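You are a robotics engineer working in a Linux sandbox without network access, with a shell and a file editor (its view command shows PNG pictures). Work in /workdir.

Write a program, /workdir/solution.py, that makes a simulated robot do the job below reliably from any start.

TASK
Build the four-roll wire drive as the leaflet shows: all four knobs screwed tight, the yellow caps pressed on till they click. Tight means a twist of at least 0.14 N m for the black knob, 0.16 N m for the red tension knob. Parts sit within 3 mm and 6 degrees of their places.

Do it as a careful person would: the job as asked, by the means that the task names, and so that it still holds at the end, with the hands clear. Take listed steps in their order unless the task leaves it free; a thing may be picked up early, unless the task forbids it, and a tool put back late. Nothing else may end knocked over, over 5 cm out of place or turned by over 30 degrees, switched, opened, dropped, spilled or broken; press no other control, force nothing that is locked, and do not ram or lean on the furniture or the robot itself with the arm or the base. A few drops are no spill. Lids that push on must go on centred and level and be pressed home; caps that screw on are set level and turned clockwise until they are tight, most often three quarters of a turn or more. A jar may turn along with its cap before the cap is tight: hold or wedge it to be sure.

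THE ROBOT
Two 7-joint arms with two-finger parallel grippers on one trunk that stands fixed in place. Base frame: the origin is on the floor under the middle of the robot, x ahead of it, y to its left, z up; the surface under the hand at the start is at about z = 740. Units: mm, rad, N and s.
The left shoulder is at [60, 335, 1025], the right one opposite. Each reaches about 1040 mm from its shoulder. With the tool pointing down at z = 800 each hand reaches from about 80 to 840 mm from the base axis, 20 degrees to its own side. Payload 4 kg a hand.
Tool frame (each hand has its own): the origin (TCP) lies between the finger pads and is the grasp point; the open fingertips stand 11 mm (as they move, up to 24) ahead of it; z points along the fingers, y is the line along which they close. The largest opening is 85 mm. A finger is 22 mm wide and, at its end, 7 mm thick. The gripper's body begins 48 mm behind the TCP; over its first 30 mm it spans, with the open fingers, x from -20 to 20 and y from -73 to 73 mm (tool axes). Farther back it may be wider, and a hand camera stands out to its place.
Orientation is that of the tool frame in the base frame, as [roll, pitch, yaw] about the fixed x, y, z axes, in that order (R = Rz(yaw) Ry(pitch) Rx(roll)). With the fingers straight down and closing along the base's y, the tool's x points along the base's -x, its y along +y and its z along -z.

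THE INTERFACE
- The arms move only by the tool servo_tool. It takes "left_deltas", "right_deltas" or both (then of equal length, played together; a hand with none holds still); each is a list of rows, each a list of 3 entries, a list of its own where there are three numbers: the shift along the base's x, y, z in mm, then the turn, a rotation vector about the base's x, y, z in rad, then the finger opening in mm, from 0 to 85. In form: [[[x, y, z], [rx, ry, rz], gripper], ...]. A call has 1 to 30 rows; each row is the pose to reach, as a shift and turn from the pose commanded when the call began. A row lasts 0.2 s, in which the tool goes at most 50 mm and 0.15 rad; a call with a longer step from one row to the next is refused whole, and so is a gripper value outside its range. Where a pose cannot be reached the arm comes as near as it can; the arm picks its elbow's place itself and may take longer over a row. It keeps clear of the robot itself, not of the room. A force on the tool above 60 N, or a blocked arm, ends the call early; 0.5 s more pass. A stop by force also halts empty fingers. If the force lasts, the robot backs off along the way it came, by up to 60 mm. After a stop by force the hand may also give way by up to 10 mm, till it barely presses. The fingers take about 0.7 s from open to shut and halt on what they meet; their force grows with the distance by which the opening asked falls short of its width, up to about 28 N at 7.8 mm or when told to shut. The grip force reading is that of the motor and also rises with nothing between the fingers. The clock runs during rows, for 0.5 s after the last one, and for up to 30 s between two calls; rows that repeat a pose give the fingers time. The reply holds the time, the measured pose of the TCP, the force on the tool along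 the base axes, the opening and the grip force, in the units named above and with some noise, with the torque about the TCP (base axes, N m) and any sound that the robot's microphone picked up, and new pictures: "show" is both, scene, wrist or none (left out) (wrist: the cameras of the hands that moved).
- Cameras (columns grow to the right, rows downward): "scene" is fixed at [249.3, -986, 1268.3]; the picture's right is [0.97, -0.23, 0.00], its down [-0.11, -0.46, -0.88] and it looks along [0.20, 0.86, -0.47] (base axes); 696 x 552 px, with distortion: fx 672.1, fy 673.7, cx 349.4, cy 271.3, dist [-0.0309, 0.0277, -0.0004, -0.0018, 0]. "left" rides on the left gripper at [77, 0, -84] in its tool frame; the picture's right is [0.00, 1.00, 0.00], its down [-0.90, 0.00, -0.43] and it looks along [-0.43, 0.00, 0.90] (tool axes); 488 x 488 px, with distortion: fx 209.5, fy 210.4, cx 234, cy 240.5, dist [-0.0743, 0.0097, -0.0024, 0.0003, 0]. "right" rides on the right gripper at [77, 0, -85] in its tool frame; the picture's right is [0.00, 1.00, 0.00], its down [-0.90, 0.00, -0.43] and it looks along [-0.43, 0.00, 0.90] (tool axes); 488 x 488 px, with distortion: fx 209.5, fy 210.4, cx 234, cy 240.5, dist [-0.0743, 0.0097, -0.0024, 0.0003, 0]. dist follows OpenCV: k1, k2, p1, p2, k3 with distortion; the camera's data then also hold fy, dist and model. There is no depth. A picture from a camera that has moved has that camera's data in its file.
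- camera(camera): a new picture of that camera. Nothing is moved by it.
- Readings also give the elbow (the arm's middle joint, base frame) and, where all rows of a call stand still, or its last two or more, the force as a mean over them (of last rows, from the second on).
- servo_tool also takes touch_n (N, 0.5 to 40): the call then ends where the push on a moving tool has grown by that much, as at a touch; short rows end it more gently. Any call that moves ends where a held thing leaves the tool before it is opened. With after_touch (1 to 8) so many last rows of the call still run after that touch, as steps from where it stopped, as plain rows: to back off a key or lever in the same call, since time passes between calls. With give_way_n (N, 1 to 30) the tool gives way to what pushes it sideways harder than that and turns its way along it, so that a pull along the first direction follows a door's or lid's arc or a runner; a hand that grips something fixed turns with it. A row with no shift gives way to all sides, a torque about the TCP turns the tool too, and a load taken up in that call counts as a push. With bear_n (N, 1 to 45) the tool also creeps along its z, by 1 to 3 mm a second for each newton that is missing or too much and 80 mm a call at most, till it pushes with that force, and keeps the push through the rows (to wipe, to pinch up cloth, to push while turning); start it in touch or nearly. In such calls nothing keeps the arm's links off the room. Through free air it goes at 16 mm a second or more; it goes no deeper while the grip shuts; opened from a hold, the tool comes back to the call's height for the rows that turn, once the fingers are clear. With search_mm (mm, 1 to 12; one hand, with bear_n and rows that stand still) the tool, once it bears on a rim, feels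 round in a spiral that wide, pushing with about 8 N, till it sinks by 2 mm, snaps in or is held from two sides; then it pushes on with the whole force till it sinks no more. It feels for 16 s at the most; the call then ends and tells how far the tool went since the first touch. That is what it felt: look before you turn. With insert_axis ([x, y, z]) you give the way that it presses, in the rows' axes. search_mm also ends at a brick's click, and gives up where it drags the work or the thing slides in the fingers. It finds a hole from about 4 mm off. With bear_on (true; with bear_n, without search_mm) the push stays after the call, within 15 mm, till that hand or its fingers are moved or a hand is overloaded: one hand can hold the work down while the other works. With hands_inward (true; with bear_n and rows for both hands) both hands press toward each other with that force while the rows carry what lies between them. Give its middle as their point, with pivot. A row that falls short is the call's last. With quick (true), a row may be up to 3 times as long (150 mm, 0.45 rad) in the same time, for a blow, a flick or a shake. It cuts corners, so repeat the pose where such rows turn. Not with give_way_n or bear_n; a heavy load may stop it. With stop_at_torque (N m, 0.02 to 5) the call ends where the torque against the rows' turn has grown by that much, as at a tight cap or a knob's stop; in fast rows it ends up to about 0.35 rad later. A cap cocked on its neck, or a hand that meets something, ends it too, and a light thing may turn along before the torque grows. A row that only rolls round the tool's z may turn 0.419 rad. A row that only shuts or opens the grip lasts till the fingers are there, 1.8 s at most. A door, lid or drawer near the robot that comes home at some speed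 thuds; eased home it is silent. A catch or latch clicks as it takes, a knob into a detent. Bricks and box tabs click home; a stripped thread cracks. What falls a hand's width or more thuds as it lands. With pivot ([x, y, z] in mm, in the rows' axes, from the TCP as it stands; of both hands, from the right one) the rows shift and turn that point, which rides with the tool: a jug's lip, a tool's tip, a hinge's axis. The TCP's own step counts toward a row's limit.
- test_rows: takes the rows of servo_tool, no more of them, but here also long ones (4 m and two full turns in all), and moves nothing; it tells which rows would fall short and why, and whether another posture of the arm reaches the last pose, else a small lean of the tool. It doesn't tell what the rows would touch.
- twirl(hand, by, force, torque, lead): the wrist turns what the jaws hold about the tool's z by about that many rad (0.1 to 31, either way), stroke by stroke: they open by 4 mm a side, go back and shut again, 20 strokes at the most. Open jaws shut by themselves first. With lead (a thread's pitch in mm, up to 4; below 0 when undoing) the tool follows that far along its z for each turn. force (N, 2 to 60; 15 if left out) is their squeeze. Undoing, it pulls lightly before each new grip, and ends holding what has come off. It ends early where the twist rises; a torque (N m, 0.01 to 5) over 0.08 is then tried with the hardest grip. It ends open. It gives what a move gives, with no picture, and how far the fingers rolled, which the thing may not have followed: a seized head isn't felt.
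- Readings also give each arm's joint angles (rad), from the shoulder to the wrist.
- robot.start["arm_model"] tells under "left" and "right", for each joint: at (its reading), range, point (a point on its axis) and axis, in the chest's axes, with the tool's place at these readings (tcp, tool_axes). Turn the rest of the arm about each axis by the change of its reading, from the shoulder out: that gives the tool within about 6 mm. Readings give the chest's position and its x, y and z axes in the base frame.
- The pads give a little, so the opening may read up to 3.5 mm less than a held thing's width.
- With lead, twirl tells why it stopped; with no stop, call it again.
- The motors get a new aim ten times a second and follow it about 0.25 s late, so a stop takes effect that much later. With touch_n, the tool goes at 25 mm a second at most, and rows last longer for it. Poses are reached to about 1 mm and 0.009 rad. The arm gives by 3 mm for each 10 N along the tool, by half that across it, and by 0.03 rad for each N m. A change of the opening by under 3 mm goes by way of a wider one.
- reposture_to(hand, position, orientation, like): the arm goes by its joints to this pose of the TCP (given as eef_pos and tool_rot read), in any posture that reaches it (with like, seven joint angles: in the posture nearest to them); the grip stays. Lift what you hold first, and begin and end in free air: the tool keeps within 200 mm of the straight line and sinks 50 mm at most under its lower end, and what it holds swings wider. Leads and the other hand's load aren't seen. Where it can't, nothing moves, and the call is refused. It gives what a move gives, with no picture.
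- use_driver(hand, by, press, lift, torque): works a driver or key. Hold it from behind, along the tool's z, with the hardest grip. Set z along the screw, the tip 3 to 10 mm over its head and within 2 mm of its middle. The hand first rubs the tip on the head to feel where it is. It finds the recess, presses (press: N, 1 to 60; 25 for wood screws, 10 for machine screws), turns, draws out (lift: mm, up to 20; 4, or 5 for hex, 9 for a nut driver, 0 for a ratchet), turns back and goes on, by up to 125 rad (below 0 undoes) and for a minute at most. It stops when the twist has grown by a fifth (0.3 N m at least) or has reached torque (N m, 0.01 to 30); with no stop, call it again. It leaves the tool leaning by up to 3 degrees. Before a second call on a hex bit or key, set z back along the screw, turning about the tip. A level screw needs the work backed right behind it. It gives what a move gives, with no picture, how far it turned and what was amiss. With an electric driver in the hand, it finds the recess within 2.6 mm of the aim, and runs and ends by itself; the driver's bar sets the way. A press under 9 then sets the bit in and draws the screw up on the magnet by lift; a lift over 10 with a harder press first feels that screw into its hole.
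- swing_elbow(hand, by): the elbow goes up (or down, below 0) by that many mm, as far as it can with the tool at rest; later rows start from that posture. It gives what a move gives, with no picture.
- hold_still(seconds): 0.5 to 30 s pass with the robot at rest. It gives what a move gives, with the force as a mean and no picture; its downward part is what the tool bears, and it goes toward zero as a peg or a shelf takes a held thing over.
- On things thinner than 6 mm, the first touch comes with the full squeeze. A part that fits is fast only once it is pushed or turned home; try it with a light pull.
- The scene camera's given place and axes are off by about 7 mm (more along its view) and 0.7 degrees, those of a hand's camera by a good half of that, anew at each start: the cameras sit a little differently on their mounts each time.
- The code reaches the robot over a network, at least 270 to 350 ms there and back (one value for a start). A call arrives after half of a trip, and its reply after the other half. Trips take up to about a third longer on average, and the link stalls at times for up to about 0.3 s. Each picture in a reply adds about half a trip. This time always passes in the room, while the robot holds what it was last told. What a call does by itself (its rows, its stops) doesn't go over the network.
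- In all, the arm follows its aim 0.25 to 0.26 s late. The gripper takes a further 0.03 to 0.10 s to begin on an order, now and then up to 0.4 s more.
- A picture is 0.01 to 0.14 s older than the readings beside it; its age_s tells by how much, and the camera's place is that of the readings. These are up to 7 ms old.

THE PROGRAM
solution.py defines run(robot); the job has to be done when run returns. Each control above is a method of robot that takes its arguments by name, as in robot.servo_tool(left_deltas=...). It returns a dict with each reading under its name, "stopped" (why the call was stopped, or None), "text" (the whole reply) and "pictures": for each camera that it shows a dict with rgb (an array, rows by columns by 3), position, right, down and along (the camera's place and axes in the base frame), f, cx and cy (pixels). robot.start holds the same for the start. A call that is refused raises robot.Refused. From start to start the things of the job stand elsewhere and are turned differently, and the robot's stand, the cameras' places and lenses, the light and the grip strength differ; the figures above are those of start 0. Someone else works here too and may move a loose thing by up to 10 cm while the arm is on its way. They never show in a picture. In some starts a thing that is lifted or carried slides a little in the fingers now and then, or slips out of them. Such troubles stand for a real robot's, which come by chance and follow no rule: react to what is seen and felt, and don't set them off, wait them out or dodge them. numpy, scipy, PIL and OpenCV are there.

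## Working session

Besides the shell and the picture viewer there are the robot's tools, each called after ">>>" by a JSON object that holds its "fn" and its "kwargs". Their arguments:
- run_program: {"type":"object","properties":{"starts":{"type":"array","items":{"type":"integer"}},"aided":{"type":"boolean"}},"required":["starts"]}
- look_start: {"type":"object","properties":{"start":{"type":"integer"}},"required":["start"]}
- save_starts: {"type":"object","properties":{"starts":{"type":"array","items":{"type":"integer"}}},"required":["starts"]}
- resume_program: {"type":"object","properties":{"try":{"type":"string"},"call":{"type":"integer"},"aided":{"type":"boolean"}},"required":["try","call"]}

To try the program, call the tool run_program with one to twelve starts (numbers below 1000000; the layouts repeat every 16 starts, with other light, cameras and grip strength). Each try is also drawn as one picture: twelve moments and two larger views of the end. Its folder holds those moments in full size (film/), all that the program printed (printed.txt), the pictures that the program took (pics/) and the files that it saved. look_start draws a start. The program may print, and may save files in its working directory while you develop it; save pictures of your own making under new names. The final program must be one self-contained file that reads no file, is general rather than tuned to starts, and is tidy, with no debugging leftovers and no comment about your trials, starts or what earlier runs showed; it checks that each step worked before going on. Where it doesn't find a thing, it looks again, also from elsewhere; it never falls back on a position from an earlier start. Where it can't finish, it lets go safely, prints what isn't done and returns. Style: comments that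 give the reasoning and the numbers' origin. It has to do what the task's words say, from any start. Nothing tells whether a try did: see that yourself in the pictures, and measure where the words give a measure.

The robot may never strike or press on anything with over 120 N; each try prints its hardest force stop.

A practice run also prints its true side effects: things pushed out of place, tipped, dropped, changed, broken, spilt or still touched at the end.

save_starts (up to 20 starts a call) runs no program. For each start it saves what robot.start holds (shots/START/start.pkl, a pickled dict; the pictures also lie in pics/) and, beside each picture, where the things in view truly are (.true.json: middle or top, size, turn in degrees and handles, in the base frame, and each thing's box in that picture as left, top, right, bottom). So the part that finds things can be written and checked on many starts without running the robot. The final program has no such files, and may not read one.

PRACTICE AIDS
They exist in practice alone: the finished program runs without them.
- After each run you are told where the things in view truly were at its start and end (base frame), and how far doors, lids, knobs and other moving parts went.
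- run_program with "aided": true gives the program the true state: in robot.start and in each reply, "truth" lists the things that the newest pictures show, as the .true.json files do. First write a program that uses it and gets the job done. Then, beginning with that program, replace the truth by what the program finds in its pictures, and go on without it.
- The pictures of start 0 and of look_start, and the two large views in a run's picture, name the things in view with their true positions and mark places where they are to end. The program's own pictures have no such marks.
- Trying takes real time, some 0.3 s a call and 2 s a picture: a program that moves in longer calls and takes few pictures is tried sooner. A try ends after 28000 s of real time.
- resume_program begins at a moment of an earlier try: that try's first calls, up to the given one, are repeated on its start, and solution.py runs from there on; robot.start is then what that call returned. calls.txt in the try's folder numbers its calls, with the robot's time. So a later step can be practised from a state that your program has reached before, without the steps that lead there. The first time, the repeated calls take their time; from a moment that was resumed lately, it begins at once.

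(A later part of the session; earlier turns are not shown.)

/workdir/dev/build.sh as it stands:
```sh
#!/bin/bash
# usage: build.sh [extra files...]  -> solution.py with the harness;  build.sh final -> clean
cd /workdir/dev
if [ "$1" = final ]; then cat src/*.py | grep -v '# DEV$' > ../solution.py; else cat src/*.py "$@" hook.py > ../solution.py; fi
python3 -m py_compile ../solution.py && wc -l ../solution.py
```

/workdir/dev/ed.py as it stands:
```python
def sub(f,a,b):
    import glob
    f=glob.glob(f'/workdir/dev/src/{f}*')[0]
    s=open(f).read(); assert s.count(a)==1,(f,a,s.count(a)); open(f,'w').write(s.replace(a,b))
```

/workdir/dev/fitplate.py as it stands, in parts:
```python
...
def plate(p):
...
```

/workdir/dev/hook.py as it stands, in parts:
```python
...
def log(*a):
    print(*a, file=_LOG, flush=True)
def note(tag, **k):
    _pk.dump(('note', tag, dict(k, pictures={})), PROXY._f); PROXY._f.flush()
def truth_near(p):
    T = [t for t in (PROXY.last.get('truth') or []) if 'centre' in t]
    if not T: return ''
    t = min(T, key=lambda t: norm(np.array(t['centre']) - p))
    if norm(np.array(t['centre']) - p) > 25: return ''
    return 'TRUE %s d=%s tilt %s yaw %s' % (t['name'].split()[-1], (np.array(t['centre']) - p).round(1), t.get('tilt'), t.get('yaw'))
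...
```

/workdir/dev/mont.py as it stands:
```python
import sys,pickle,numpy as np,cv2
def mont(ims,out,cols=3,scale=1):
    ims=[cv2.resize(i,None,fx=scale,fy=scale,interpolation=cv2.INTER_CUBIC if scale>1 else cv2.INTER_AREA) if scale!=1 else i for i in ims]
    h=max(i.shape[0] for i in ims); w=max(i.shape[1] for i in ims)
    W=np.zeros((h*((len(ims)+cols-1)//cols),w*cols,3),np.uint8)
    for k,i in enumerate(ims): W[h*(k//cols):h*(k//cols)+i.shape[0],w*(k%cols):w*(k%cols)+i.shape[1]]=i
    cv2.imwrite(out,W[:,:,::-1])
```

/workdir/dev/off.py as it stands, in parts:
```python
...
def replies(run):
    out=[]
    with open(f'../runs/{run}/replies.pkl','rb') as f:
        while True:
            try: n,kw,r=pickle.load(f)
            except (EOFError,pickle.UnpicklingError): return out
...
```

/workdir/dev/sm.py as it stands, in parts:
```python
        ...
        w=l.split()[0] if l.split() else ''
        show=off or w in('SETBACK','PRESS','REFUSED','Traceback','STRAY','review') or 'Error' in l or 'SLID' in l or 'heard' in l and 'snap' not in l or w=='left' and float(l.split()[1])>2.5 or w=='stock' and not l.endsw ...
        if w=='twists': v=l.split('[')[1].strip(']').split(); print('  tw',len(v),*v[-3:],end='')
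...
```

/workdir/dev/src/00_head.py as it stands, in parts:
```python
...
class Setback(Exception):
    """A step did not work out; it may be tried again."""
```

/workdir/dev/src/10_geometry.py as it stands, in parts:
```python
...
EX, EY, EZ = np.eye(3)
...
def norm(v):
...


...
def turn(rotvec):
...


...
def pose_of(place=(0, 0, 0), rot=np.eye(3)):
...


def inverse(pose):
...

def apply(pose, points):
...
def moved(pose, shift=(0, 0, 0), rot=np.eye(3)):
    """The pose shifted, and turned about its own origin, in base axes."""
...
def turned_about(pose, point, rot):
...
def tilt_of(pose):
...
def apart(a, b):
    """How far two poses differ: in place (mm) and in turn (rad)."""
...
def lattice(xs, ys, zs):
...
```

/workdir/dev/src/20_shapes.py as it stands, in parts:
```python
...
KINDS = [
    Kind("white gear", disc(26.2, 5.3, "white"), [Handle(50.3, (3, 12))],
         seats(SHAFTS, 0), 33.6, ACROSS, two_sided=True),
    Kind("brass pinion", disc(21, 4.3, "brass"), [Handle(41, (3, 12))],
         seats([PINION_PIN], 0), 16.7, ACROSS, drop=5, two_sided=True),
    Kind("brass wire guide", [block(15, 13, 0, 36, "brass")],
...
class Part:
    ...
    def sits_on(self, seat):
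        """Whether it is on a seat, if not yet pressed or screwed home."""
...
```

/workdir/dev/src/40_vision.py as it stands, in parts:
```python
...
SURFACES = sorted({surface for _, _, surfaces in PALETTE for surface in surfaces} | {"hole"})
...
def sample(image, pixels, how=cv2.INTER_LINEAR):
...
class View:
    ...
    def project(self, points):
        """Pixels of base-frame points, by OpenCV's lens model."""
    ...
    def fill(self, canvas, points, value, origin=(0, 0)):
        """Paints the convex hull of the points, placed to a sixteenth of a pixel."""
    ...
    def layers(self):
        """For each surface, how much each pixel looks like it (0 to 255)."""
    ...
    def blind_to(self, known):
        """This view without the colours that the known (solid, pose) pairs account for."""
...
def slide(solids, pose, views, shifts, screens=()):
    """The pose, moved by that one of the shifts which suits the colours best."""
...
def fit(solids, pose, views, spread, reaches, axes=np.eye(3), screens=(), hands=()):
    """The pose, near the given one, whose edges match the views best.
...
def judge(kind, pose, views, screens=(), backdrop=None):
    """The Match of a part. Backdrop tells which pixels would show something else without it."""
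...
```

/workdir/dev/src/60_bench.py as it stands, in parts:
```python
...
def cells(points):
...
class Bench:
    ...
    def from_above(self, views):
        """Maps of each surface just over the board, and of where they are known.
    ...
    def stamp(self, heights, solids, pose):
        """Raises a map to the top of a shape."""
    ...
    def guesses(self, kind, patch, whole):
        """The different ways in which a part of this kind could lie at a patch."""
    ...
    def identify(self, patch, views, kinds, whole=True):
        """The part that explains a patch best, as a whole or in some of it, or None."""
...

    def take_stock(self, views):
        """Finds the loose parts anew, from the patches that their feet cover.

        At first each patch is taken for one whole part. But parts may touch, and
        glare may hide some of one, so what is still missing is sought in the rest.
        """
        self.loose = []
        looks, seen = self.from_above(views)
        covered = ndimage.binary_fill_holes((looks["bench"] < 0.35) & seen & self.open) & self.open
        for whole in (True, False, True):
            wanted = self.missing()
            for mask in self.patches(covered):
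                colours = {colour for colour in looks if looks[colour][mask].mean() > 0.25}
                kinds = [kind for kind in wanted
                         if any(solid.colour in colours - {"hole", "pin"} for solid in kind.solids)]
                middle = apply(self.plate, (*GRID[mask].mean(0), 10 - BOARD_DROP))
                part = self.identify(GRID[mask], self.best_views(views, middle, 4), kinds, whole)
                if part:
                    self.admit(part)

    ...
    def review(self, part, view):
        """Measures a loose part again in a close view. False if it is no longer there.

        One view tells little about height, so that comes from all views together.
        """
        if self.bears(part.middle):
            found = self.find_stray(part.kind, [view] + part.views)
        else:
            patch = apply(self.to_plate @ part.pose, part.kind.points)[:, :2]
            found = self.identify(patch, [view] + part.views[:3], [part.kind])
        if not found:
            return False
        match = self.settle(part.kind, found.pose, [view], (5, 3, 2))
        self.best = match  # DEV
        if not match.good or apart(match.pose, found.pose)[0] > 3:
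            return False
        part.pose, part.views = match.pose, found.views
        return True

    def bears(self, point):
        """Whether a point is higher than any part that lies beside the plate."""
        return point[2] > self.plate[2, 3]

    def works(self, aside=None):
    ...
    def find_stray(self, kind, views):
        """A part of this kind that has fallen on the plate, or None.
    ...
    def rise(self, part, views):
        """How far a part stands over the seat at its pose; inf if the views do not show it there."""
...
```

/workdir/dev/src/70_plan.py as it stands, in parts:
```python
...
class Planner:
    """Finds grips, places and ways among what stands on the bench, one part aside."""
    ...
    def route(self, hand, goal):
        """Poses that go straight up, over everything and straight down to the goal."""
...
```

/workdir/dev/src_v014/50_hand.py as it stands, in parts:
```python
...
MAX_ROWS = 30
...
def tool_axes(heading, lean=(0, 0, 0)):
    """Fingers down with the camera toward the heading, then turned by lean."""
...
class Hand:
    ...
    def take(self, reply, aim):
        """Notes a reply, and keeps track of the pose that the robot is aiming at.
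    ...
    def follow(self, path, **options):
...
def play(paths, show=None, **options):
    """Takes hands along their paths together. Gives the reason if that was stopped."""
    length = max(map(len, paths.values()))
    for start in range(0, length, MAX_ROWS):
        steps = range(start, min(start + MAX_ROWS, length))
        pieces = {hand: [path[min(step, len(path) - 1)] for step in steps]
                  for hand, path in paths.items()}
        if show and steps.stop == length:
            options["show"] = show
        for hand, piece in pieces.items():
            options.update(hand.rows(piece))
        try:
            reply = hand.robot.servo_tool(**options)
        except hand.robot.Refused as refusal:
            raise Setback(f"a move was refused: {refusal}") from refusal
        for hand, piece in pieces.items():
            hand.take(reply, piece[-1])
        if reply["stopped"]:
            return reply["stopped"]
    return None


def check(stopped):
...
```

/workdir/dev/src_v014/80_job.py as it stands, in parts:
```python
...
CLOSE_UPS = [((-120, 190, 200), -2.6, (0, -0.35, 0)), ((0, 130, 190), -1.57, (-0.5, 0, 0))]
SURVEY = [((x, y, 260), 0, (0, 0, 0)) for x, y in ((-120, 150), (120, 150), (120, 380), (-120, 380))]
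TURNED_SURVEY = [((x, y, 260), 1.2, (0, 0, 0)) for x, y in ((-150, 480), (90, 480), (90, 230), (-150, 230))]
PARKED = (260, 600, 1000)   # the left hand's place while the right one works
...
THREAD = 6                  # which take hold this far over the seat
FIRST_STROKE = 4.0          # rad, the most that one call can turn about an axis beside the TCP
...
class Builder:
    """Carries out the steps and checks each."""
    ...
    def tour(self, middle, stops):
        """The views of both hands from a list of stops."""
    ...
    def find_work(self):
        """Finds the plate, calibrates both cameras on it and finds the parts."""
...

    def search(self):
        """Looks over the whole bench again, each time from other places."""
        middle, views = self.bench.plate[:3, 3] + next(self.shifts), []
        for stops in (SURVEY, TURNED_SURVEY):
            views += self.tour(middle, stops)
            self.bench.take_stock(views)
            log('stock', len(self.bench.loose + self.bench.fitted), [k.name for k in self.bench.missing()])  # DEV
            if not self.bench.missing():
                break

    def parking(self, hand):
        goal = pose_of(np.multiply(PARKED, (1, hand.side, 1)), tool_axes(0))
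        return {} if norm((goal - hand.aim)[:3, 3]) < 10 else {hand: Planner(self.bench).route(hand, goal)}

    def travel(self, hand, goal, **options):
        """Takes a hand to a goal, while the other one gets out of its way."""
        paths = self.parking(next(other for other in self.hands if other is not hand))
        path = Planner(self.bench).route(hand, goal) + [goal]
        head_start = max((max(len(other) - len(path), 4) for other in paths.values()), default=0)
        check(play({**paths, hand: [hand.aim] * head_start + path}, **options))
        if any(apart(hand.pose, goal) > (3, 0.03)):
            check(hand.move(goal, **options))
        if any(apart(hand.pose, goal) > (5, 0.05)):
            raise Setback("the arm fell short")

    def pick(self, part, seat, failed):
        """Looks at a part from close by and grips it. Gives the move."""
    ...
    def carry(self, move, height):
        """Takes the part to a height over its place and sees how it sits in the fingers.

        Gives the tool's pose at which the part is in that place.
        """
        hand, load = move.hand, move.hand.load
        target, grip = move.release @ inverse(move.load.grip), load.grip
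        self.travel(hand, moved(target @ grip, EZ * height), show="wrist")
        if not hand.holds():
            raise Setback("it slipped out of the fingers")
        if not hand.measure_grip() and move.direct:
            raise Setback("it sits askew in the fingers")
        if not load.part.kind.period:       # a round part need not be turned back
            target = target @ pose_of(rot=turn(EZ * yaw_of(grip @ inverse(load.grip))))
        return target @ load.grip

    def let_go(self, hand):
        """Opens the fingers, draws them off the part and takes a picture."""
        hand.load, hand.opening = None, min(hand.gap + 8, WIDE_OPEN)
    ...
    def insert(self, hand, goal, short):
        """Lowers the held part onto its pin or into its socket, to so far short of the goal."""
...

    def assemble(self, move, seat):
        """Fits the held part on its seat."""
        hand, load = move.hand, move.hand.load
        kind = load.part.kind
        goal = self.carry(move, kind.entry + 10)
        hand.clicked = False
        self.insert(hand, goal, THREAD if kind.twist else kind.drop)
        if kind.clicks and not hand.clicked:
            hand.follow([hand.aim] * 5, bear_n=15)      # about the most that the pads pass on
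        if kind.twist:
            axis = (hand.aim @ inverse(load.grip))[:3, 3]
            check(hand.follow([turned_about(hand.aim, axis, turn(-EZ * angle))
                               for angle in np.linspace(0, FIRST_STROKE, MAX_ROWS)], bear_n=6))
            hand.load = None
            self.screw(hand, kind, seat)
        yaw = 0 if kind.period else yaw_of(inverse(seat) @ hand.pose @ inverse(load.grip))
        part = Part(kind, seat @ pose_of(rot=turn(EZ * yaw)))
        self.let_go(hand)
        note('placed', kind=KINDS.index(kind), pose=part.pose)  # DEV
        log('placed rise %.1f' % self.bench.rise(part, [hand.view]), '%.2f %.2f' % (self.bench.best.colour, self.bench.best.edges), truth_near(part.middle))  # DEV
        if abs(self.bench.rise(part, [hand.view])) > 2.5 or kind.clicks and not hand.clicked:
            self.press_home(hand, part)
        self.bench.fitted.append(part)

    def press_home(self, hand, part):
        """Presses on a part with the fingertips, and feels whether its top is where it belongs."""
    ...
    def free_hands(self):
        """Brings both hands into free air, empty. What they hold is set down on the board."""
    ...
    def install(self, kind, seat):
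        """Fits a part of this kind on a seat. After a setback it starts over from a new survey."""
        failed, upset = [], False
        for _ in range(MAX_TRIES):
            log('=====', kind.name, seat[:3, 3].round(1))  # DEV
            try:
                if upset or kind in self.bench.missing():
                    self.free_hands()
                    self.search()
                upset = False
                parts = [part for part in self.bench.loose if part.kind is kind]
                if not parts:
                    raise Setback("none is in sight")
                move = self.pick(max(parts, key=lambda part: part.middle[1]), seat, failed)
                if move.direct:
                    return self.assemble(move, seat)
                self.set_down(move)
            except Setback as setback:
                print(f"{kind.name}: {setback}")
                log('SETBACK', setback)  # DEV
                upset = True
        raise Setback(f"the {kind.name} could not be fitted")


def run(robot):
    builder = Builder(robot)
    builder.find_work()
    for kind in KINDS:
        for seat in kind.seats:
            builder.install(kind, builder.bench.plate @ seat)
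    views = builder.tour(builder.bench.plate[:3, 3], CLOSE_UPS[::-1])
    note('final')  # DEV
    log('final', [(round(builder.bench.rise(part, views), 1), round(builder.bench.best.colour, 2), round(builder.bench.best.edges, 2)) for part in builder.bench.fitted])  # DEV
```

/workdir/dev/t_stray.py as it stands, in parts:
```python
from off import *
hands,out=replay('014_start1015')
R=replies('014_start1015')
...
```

View /workdir/pics/a.png

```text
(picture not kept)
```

```bash
cd /workdir/dev; python3 - <<'E'
from ed import sub
import re,glob
f=glob.glob('src/60*')[0]; s=open(f).read()
a=s.index('    def novelty(self'); b=s.index('    def rise(self')
s=s[:a]+'''    def find_stray(self, kind, views):
        """A part of this kind that has fallen on the plate, or None.

        The views vote on where its colour shows without belonging. It may lie there at any angle.
        """
        views = sorted(views, key=lambda view: norm(view.eye - self.plate[:3, 3]))[:8]
        works, heights = self.works(), self.heights(self.fitted)
        blind = [view.blind_to(self.screens + works) for view in views]
        space = np.moveaxis(np.mgrid[-70:71:3, -135:136:3, 3:50:3], 0, -1)
        colour = SURFACES.index(kind.solids[0].colour)
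        votes = np.mean([sample(view.layers[colour] * view.clear, view.project(apply(self.plate, space)))
                         for view in blind], 0) / 255
        votes = ndimage.gaussian_filter(votes, 1)
        self.votes, self.blind, self.best, self.rivals = votes, blind, None, []  # DEV
        if votes.max() < 0.2:
            return None
        cloud = space[ndimage.binary_propagation(votes == votes.max(), mask=votes > 0.6 * votes.max())]
        shifts = lattice(np.r_[-30:31:3], np.r_[-30:31:3], np.r_[-9:10:3])

        def refined(pose, reaches):
            pose = fit(kind.solids, pose, views, (8, 8, 8, 0.4, 0.4, 0.4), reaches, screens=works)
            match = judge(kind, pose, views, works)
            return replace(match, merit=(match.merit + judge(kind, pose, blind, works).merit) / 2)

        def is_on_top(match):
            local = apply(self.to_plate @ match.pose, kind.points)
            return np.maximum(heights[cells(local)] - local[:, 2], 0).mean() < 3

        starts = [moved(pose, EZ * cloud[:, 2].mean()) for pose in self.guesses(kind, cloud[:, :2], False)]
        rivals = [refined(slide(kind.solids, pose, blind, shifts, works), (4, 3)) for pose in starts]
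        rivals = [refined(rival.pose, (4, 3, 2, 2)) for rival in sorted(rivals)[-4:]]
        self.rivals = sorted(rivals)[::-1]  # DEV
        best = max(filter(is_on_top, rivals), default=None)
        self.best = best  # DEV
        return Part(kind, best.pose, views, best.merit) if best and best.good else None

'''+s[b:]
open(f,'w').write(s)
sub('40','''    def likeness(self, surfaces, pixels):''','''    def blind_to(self, known):
        """This view without the colours that the known (solid, pose) pairs account for."""
        due = np.zeros_like(self.layers)
        for solid, pose in known:
            self.fill(due[SURFACES.index(solid.colour)], apply(pose, solid.corners), 1)
        explained = np.max(self.layers * ndimage.maximum_filter(due, (1, 3, 3)), 0)
        view = copy(self)
        view.layers = self.layers - np.minimum(self.layers, explained)
        return view

    def likeness(self, surfaces, pixels):''')
sub('00','import itertools\n','import itertools\nfrom copy import copy\n')
sub('60','''    def patches(self, covered):
        """The pieces of a map, each as a mask, that no known part accounts for."""
        heights = self.ground.copy()
        for part in self.loose:
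            self.stamp(heights, part.kind.solids, part.pose)
        known = ndimage.binary_dilation(heights > self.ground, iterations=2)
''','''    def heights(self, parts):
        """A map of all that is fixed, and of these parts."""
        heights = self.fixed.copy()
        for part in parts:
            self.stamp(heights, part.kind.solids, part.pose)
        return heights

    def patches(self, covered):
        """The pieces of a map, each as a mask, that no known part accounts for."""
        known = ndimage.binary_dilation(self.heights(self.loose) > self.fixed, iterations=2)
''')
sub('70','''        self.bench, self.heights, self.widened = bench, bench.fixed.copy(), {}
        for part in bench.loose + bench.fitted:
            if part is not aside:
                bench.stamp(self.heights, part.kind.solids, part.pose)
''','''        self.bench, self.widened = bench, {}
        self.heights = bench.heights(set(bench.loose + bench.fitted) - {aside})
''')
E
sed -i 's/^for v in p.views:/for v in B.blind:/; s/\[B.novel\[v\]\]\*3)\*255)/[v.layers[SURFACES.index("brass")]]*3))/' t_stray.py; python3 t_stray.py
```

```text
2 0.47 (array([387.09,  13.97, 817.77]), 0.038469096090316596) [(202, '0.71 0.72'), (171, '0.68 0.59'), (142, '0.65 0.47'), (138, '0.64 0.44')] 1.8
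3 0.51 None [(3, '0.39 0.43'), (-29, '0.35 0.39'), (-106, '0.31 0.33'), (-125, '0.27 0.33')] 1.7
4 0.51 None [(-165, '0.29 0.46'), (-167, '0.30 0.34'), (-190, '0.28 0.35'), (-268, '0.26 0.32')] 7.7
5 0.51 None [(-26, '0.38 0.35'), (-158, '0.25 0.25'), (-163, '0.27 0.20'), (-225, '0.21 0.25')] 1.0
6 0.21 None [(-189, '0.11 0.29'), (-197, '0.17 0.31'), (-237, '0.16 0.27'), (-240, '0.15 0.26')] 1.0
7 0.34 (array([387.56,  13.95, 827.48]), 0.06918621095579201) [(76, '0.60 0.51'), (67, '0.60 0.52'), (65, '0.56 0.53'), (64, '0.57 0.51')] 1.4
8 0.21 None [(44, '0.47 0.38'), (38, '0.48 0.33'), (31, '0.47 0.32'), (19, '0.41 0.41')] 3.3
9 0.0 None [] 0.1
2 0.48 (array([387.31,  14.01, 817.8 ]), 0.028466337803912115) [(167, '0.68 0.67'), (136, '0.66 0.52'), (112, '0.64 0.41'), (111, '0.64 0.42')] 1.9
3 0.45 None [(34, '0.46 0.44'), (-14, '0.38 0.40'), (-76, '0.43 0.32'), (-83, '0.39 0.25')] 1.8
4 0.45 None [(-195, '0.30 0.37'), (-256, '0.53 0.22'), (-262, '0.31 0.35'), (-269, '0.29 0.35')] 7.7
5 0.45 None [(21, '0.45 0.46'), (-109, '0.38 0.26'), (-175, '0.23 0.21'), (-244, '0.17 0.20')] 1.1
6 0.39 None [(-181, '0.30 0.19'), (-259, '0.22 0.18'), (-288, '0.19 0.19'), (-298, '0.19 0.17')] 1.0
7 0.32 (array([387.63,  14.74, 828.15]), 0.1003746284387651) [(63, '0.63 0.50'), (62, '0.64 0.51'), (52, '0.60 0.51'), (52, '0.60 0.48')] 1.2
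8 0.39 None [(-135, '0.28 0.25'), (-146, '0.27 0.26'), (-147, '0.27 0.24'), (-158, '0.26 0.21')] 3.5
9 0.0 None [] 0.1
```

View /workdir/pics/a.png

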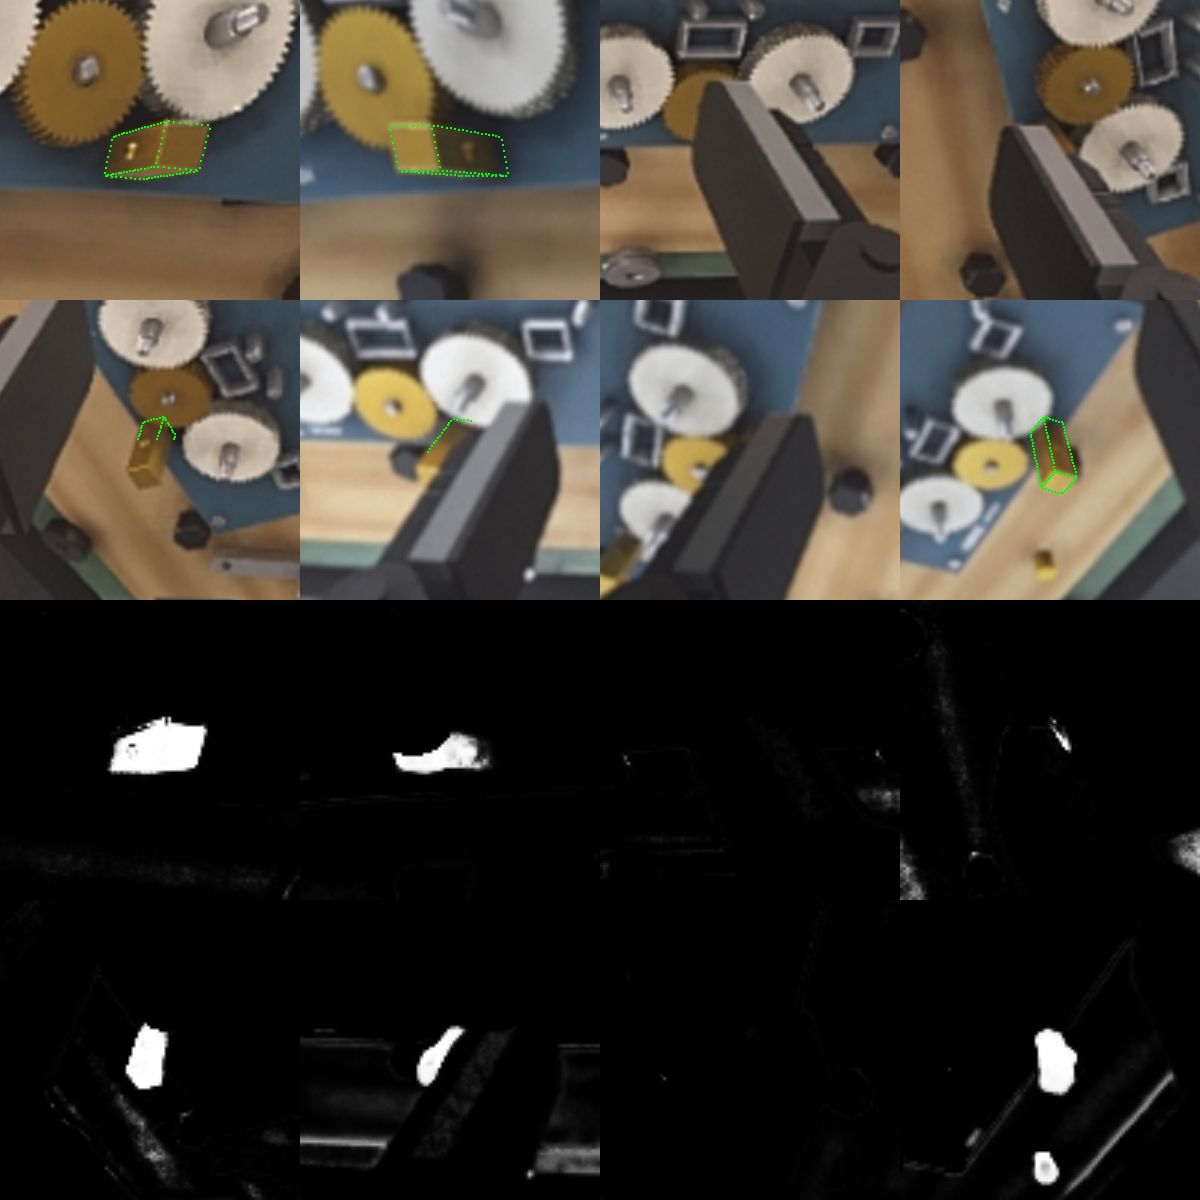

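```bash
cd /workdir/dev; python3 - <<'E'
from ed import sub
sub('60','''    def take_stock(self, views):
        """Finds the loose parts anew, from the patches that their feet cover.
''','''    def take_stock(self, views, stray=None):
        """Finds the loose parts beside the plate anew, from the patches that their feet cover.
''')
sub('60','''        self.loose = []
        looks, seen = self.from_above(views)
        covered''','''        self.loose = [stray] if stray else []
        looks, seen = self.from_above(views)
        covered''')
sub('60','''        if self.bears(part.middle):
            found = self.find_stray(part.kind, [view] + part.views)
        else:
            patch = apply(self.to_plate @ part.pose, part.kind.points)[:, :2]
            found = self.identify(patch, [view] + part.views[:3], [part.kind])
        if not found:
''','''        if self.bears(part):
            found = self.find_stray(part.kind, [view] + part.views)
            part.pose = (found or part).pose
            return found is not None
        patch = apply(self.to_plate @ part.pose, part.kind.points)[:, :2]
        found = self.identify(patch, [view] + part.views[:3], [part.kind])
        if not found:
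''')
sub('60','''    def bears(self, point):
        """Whether a point is higher than any part that lies beside the plate."""
        return point[2] > self.plate[2, 3]
''','''    def bears(self, part):
        """Whether a part lies on the plate."""
        return part.middle[2] > self.plate[2, 3]
''')
sub('80','''    def search(self):
        """Looks over the whole bench again, each time from other places."""
        middle, views = self.bench.plate[:3, 3] + next(self.shifts), []
        for stops in (SURVEY, TURNED_SURVEY):
            views += self.tour(middle, stops)
            self.bench.take_stock(views)
''','''    def search(self, kind):
        """Looks over the whole bench again, each time from other places.

        A part of the kind in hand may also have fallen on the plate.
        """
        middle, shift = self.bench.plate[:3, 3], next(self.shifts)
        views = self.tour(middle, CLOSE_UPS)
        for stops in (SURVEY, TURNED_SURVEY):
            views += self.tour(middle + shift, stops)
            note('search', kind=KINDS.index(kind), count=len(views))  # DEV
            self.bench.take_stock(views, self.bench.find_stray(kind, views))
            [log('STRAY', p.middle.round(1), round(tilt_of(p.pose), 2), round(p.merit), truth_near(p.middle)) for p in self.bench.loose if self.bench.bears(p)]  # DEV
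''')
sub('80','''        hand, load = move.hand, move.hand.load
        kind = load.part.kind
        goal = self.carry(move, kind.entry + 10)
        hand.clicked = False
        self.insert(hand, goal, THREAD if kind.twist else kind.drop)
        if kind.clicks and not hand.clicked:
            hand.follow([hand.aim] * 5, bear_n=15)      # about the most that the pads pass on
        if kind.twist:
            axis = (hand.aim @ inverse(load.grip))[:3, 3]
            check(hand.follow([turned_about(hand.aim, axis, turn(-EZ * angle))
                               for angle in np.linspace(0, FIRST_STROKE, MAX_ROWS)], bear_n=6))
            hand.load = None
''','''        hand, load = move.hand, move.hand.load
        kind = load.part.kind
        if not load.part.sits_on(seat):
            self.set_on(move)
        if kind.twist:
            hand.load = None
''')
sub('80','''    def assemble(self, move, seat):''','''    def set_on(self, move):
        """Takes the held part to its seat. A cap is pressed on, a knob started on its thread."""
        hand, load = move.hand, move.hand.load
        kind = load.part.kind
        goal = self.carry(move, kind.entry + 10)
        hand.clicked = False
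        self.insert(hand, goal, THREAD if kind.twist else kind.drop)
        if kind.clicks and not hand.clicked:
            hand.follow([hand.aim] * 5, bear_n=15)      # about the most that the pads pass on
        if kind.twist:
            axis, hand.load = (hand.aim @ inverse(load.grip))[:3, 3], None
            check(hand.follow([turned_about(hand.aim, axis, turn(-EZ * angle))
                               for angle in np.linspace(0, FIRST_STROKE, MAX_ROWS)], bear_n=6))

    def assemble(self, move, seat):''')
sub('80','''                    self.search()
''','''                    self.search(kind)
''')
sub('80','''                move = self.pick(max(parts, key=lambda part: part.middle[1]), seat, failed)
''','''                part = max(parts, key=lambda part: (self.bench.bears(part), part.middle[1]))
                if part.sits_on(seat) and not kind.twist:
                    part.pose = seat
                    self.press_home(self.hands[int(seat[1, 3] < 0)], part)
                    self.bench.loose.remove(part)
                    return self.bench.fitted.append(part)
                move = self.pick(part, seat, failed)
''')
sub('80','''def run(robot):
    builder = Builder(robot)
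    builder.find_work()
    for kind in KINDS:
        for seat in kind.seats:
            builder.install(kind, builder.bench.plate @ seat)
    views = builder.tour(builder.bench.plate[:3, 3], CLOSE_UPS[::-1])
    note('final')  # DEV
    log('final', [(round(builder.bench.rise(part, views), 1), round(builder.bench.best.colour, 2), round(builder.bench.best.edges, 2)) for part in builder.bench.fitted])  # DEV
''','''    def build(self):
        """Does the leaflet's steps, and at last looks whether all is still in place."""
        self.find_work()
        for kind in KINDS:
            for seat in kind.seats:
                self.install(kind, self.bench.plate @ seat)
        views = self.tour(self.bench.plate[:3, 3], CLOSE_UPS[::-1])
        note('final')  # DEV
        log('final', [(round(self.bench.rise(part, views), 1), round(self.bench.best.colour, 2), round(self.bench.best.edges, 2)) for part in self.bench.fitted])  # DEV
        for part in self.bench.fitted:
            if abs(self.bench.rise(part, views)) > 3:
                print(f"Not sure: the last look does not show a {part.kind.name} in its place.")

    def withdraw(self):
        """Leaves both hands empty and clear of the work."""
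        self.free_hands()
        for hand in self.hands:
            hand.follow(self.parking(hand))


def run(robot):
    builder = Builder(robot)
    for step in (builder.build, builder.withdraw):
        try:
            step()
        except Setback as setback:
            print(f"Stopped: {setback}.")
        if not builder.bench:
            break
    fitted = [part.kind for part in builder.bench.fitted] if builder.bench else []
    undone = [f"{len(kind.seats) - fitted.count(kind)} x {kind.name}"
              for kind in KINDS if fitted.count(kind) < len(kind.seats)]
    print(f"Not fitted: {', '.join(undone)}." if undone else "The wire drive is built.")
''')
sub('80','''        raise Setback(f"the {kind.name} could not be fitted")


    def build''','''        raise Setback(f"the {kind.name} could not be fitted")

    def build''')
sub('80','''    def parking(self, hand):
        goal = pose_of(np.multiply(PARKED, (1, hand.side, 1)), tool_axes(0))
        return {} if norm((goal - hand.aim)[:3, 3]) < 10 else {hand: Planner(self.bench).route(hand, goal)}
''','''    def parking(self, hand):
        """A hand's way to its place at the side; none if it is there."""
        goal = pose_of(np.multiply(PARKED, (1, hand.side, 1)), tool_axes(0))
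        return Planner(self.bench).route(hand, goal) if apart(goal, hand.aim)[0] > 10 else []
''')
sub('80','''        paths = self.parking(next(other for other in self.hands if other is not hand))
        path = Planner(self.bench).route(hand, goal) + [goal]
        head_start = max((max(len(other) - len(path), 4) for other in paths.values()), default=0)
        check(play({**paths, hand: [hand.aim] * head_start + path}, **options))
''','''        other, = set(self.hands) - {hand}
        away, path = self.parking(other), Planner(self.bench).route(hand, goal) + [goal]
        head_start = max(len(away) - len(path), 4) if away else 0
        check(play({other: away, hand: [hand.aim] * head_start + path}, **options))
''')
sub('50','''                  for hand, path in paths.items()}''','''                  for hand, path in paths.items() if path}''')
E
cat > ex9.py <<'E'

# dev harness: lets parts go over the plate, to exercise the recovery
LIMIT = 2200
_carry = Builder.carry
def _dropping(self, move, height):
    hand, load = move.hand, move.hand.load
    if not hasattr(self, 'rng'):
        self.rng = np.random.default_rng(int(self.hands[0].robot.start['pictures']['left']['f'] * 1000))
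        self.todo = set(self.rng.choice(18, 6, replace=False).tolist()); log('DROPS', sorted(self.todo))
    n = len(self.bench.fitted)
    if move.direct and n in self.todo:
        self.todo.remove(n)
        goal = moved(move.release @ inverse(move.load.grip) @ load.grip, EZ * height)
        path = Planner(self.bench).route(hand, goal)
        local = np.array([apply(self.bench.to_plate @ p @ inverse(load.grip), load.part.kind.middle) for p in path])
        over = np.flatnonzero((np.abs(local[:, 0]) < 70) & (np.abs(local[:, 1]) < 135))
        step = np.r_[np.linalg.norm(np.diff(local, axis=0), axis=1), 0][over] + 4
        i = self.rng.choice(over, p=step / step.sum())
        path = (path + [goal] * 4)[:i + 4]
        if len(path) > 25:
            hand.follow(path[:-25]); path = path[-25:]
        rows = hand.rows(path)
        for r in rows[f'{hand.name}_deltas'][-4:]: r[2] = min(85.0, hand.gap + 6)
        hand.opening = r[2]
        hand.take(hand.robot.servo_tool(**rows), path[-1])
        hand.opening = 0; hand.follow([hand.aim] * 4, show='wrist')
        log('DROP', load.part.kind.name, local[i].round(), [(t['centre'], t.get('tilt')) for t in hand.reply.get('truth', []) if t['name'] == load.part.kind.name])
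        raise Setback('harness drop')
    return _carry(self, move, height)
Builder.carry = _dropping
MAX_TRIES = 7
E
sed -i "s/'STRAY','review')/'STRAY','review','DROP','DROPS')/" sm.py; ./build.sh ex9.py; python3 - <<'E'
import sys; sys.path.insert(0,'/workdir/dev')
from off import *
R=replies('014_start1015'); print(sorted({t['name'] for n,k,r in R for t in r.get('truth',[])})); print(R[5][2]['truth'][0])
E
```

```text
1853 ../solution.py
['black knob', 'black pressure roll', 'brass pinion', 'brass wire guide', 'grooved drive roll', 'pressure arm', 'red tension knob', 'white gear', 'white wire guide', 'yellow axle cap']
{'name': 'brass pinion', 'centre': [272.0, -178.0, 756.0], 'size': [41.0, 41.0, 12.0], 'yaw': -53.0, 'tilt': 0, 'foot_top_z': [750.0, 762.0]}
```

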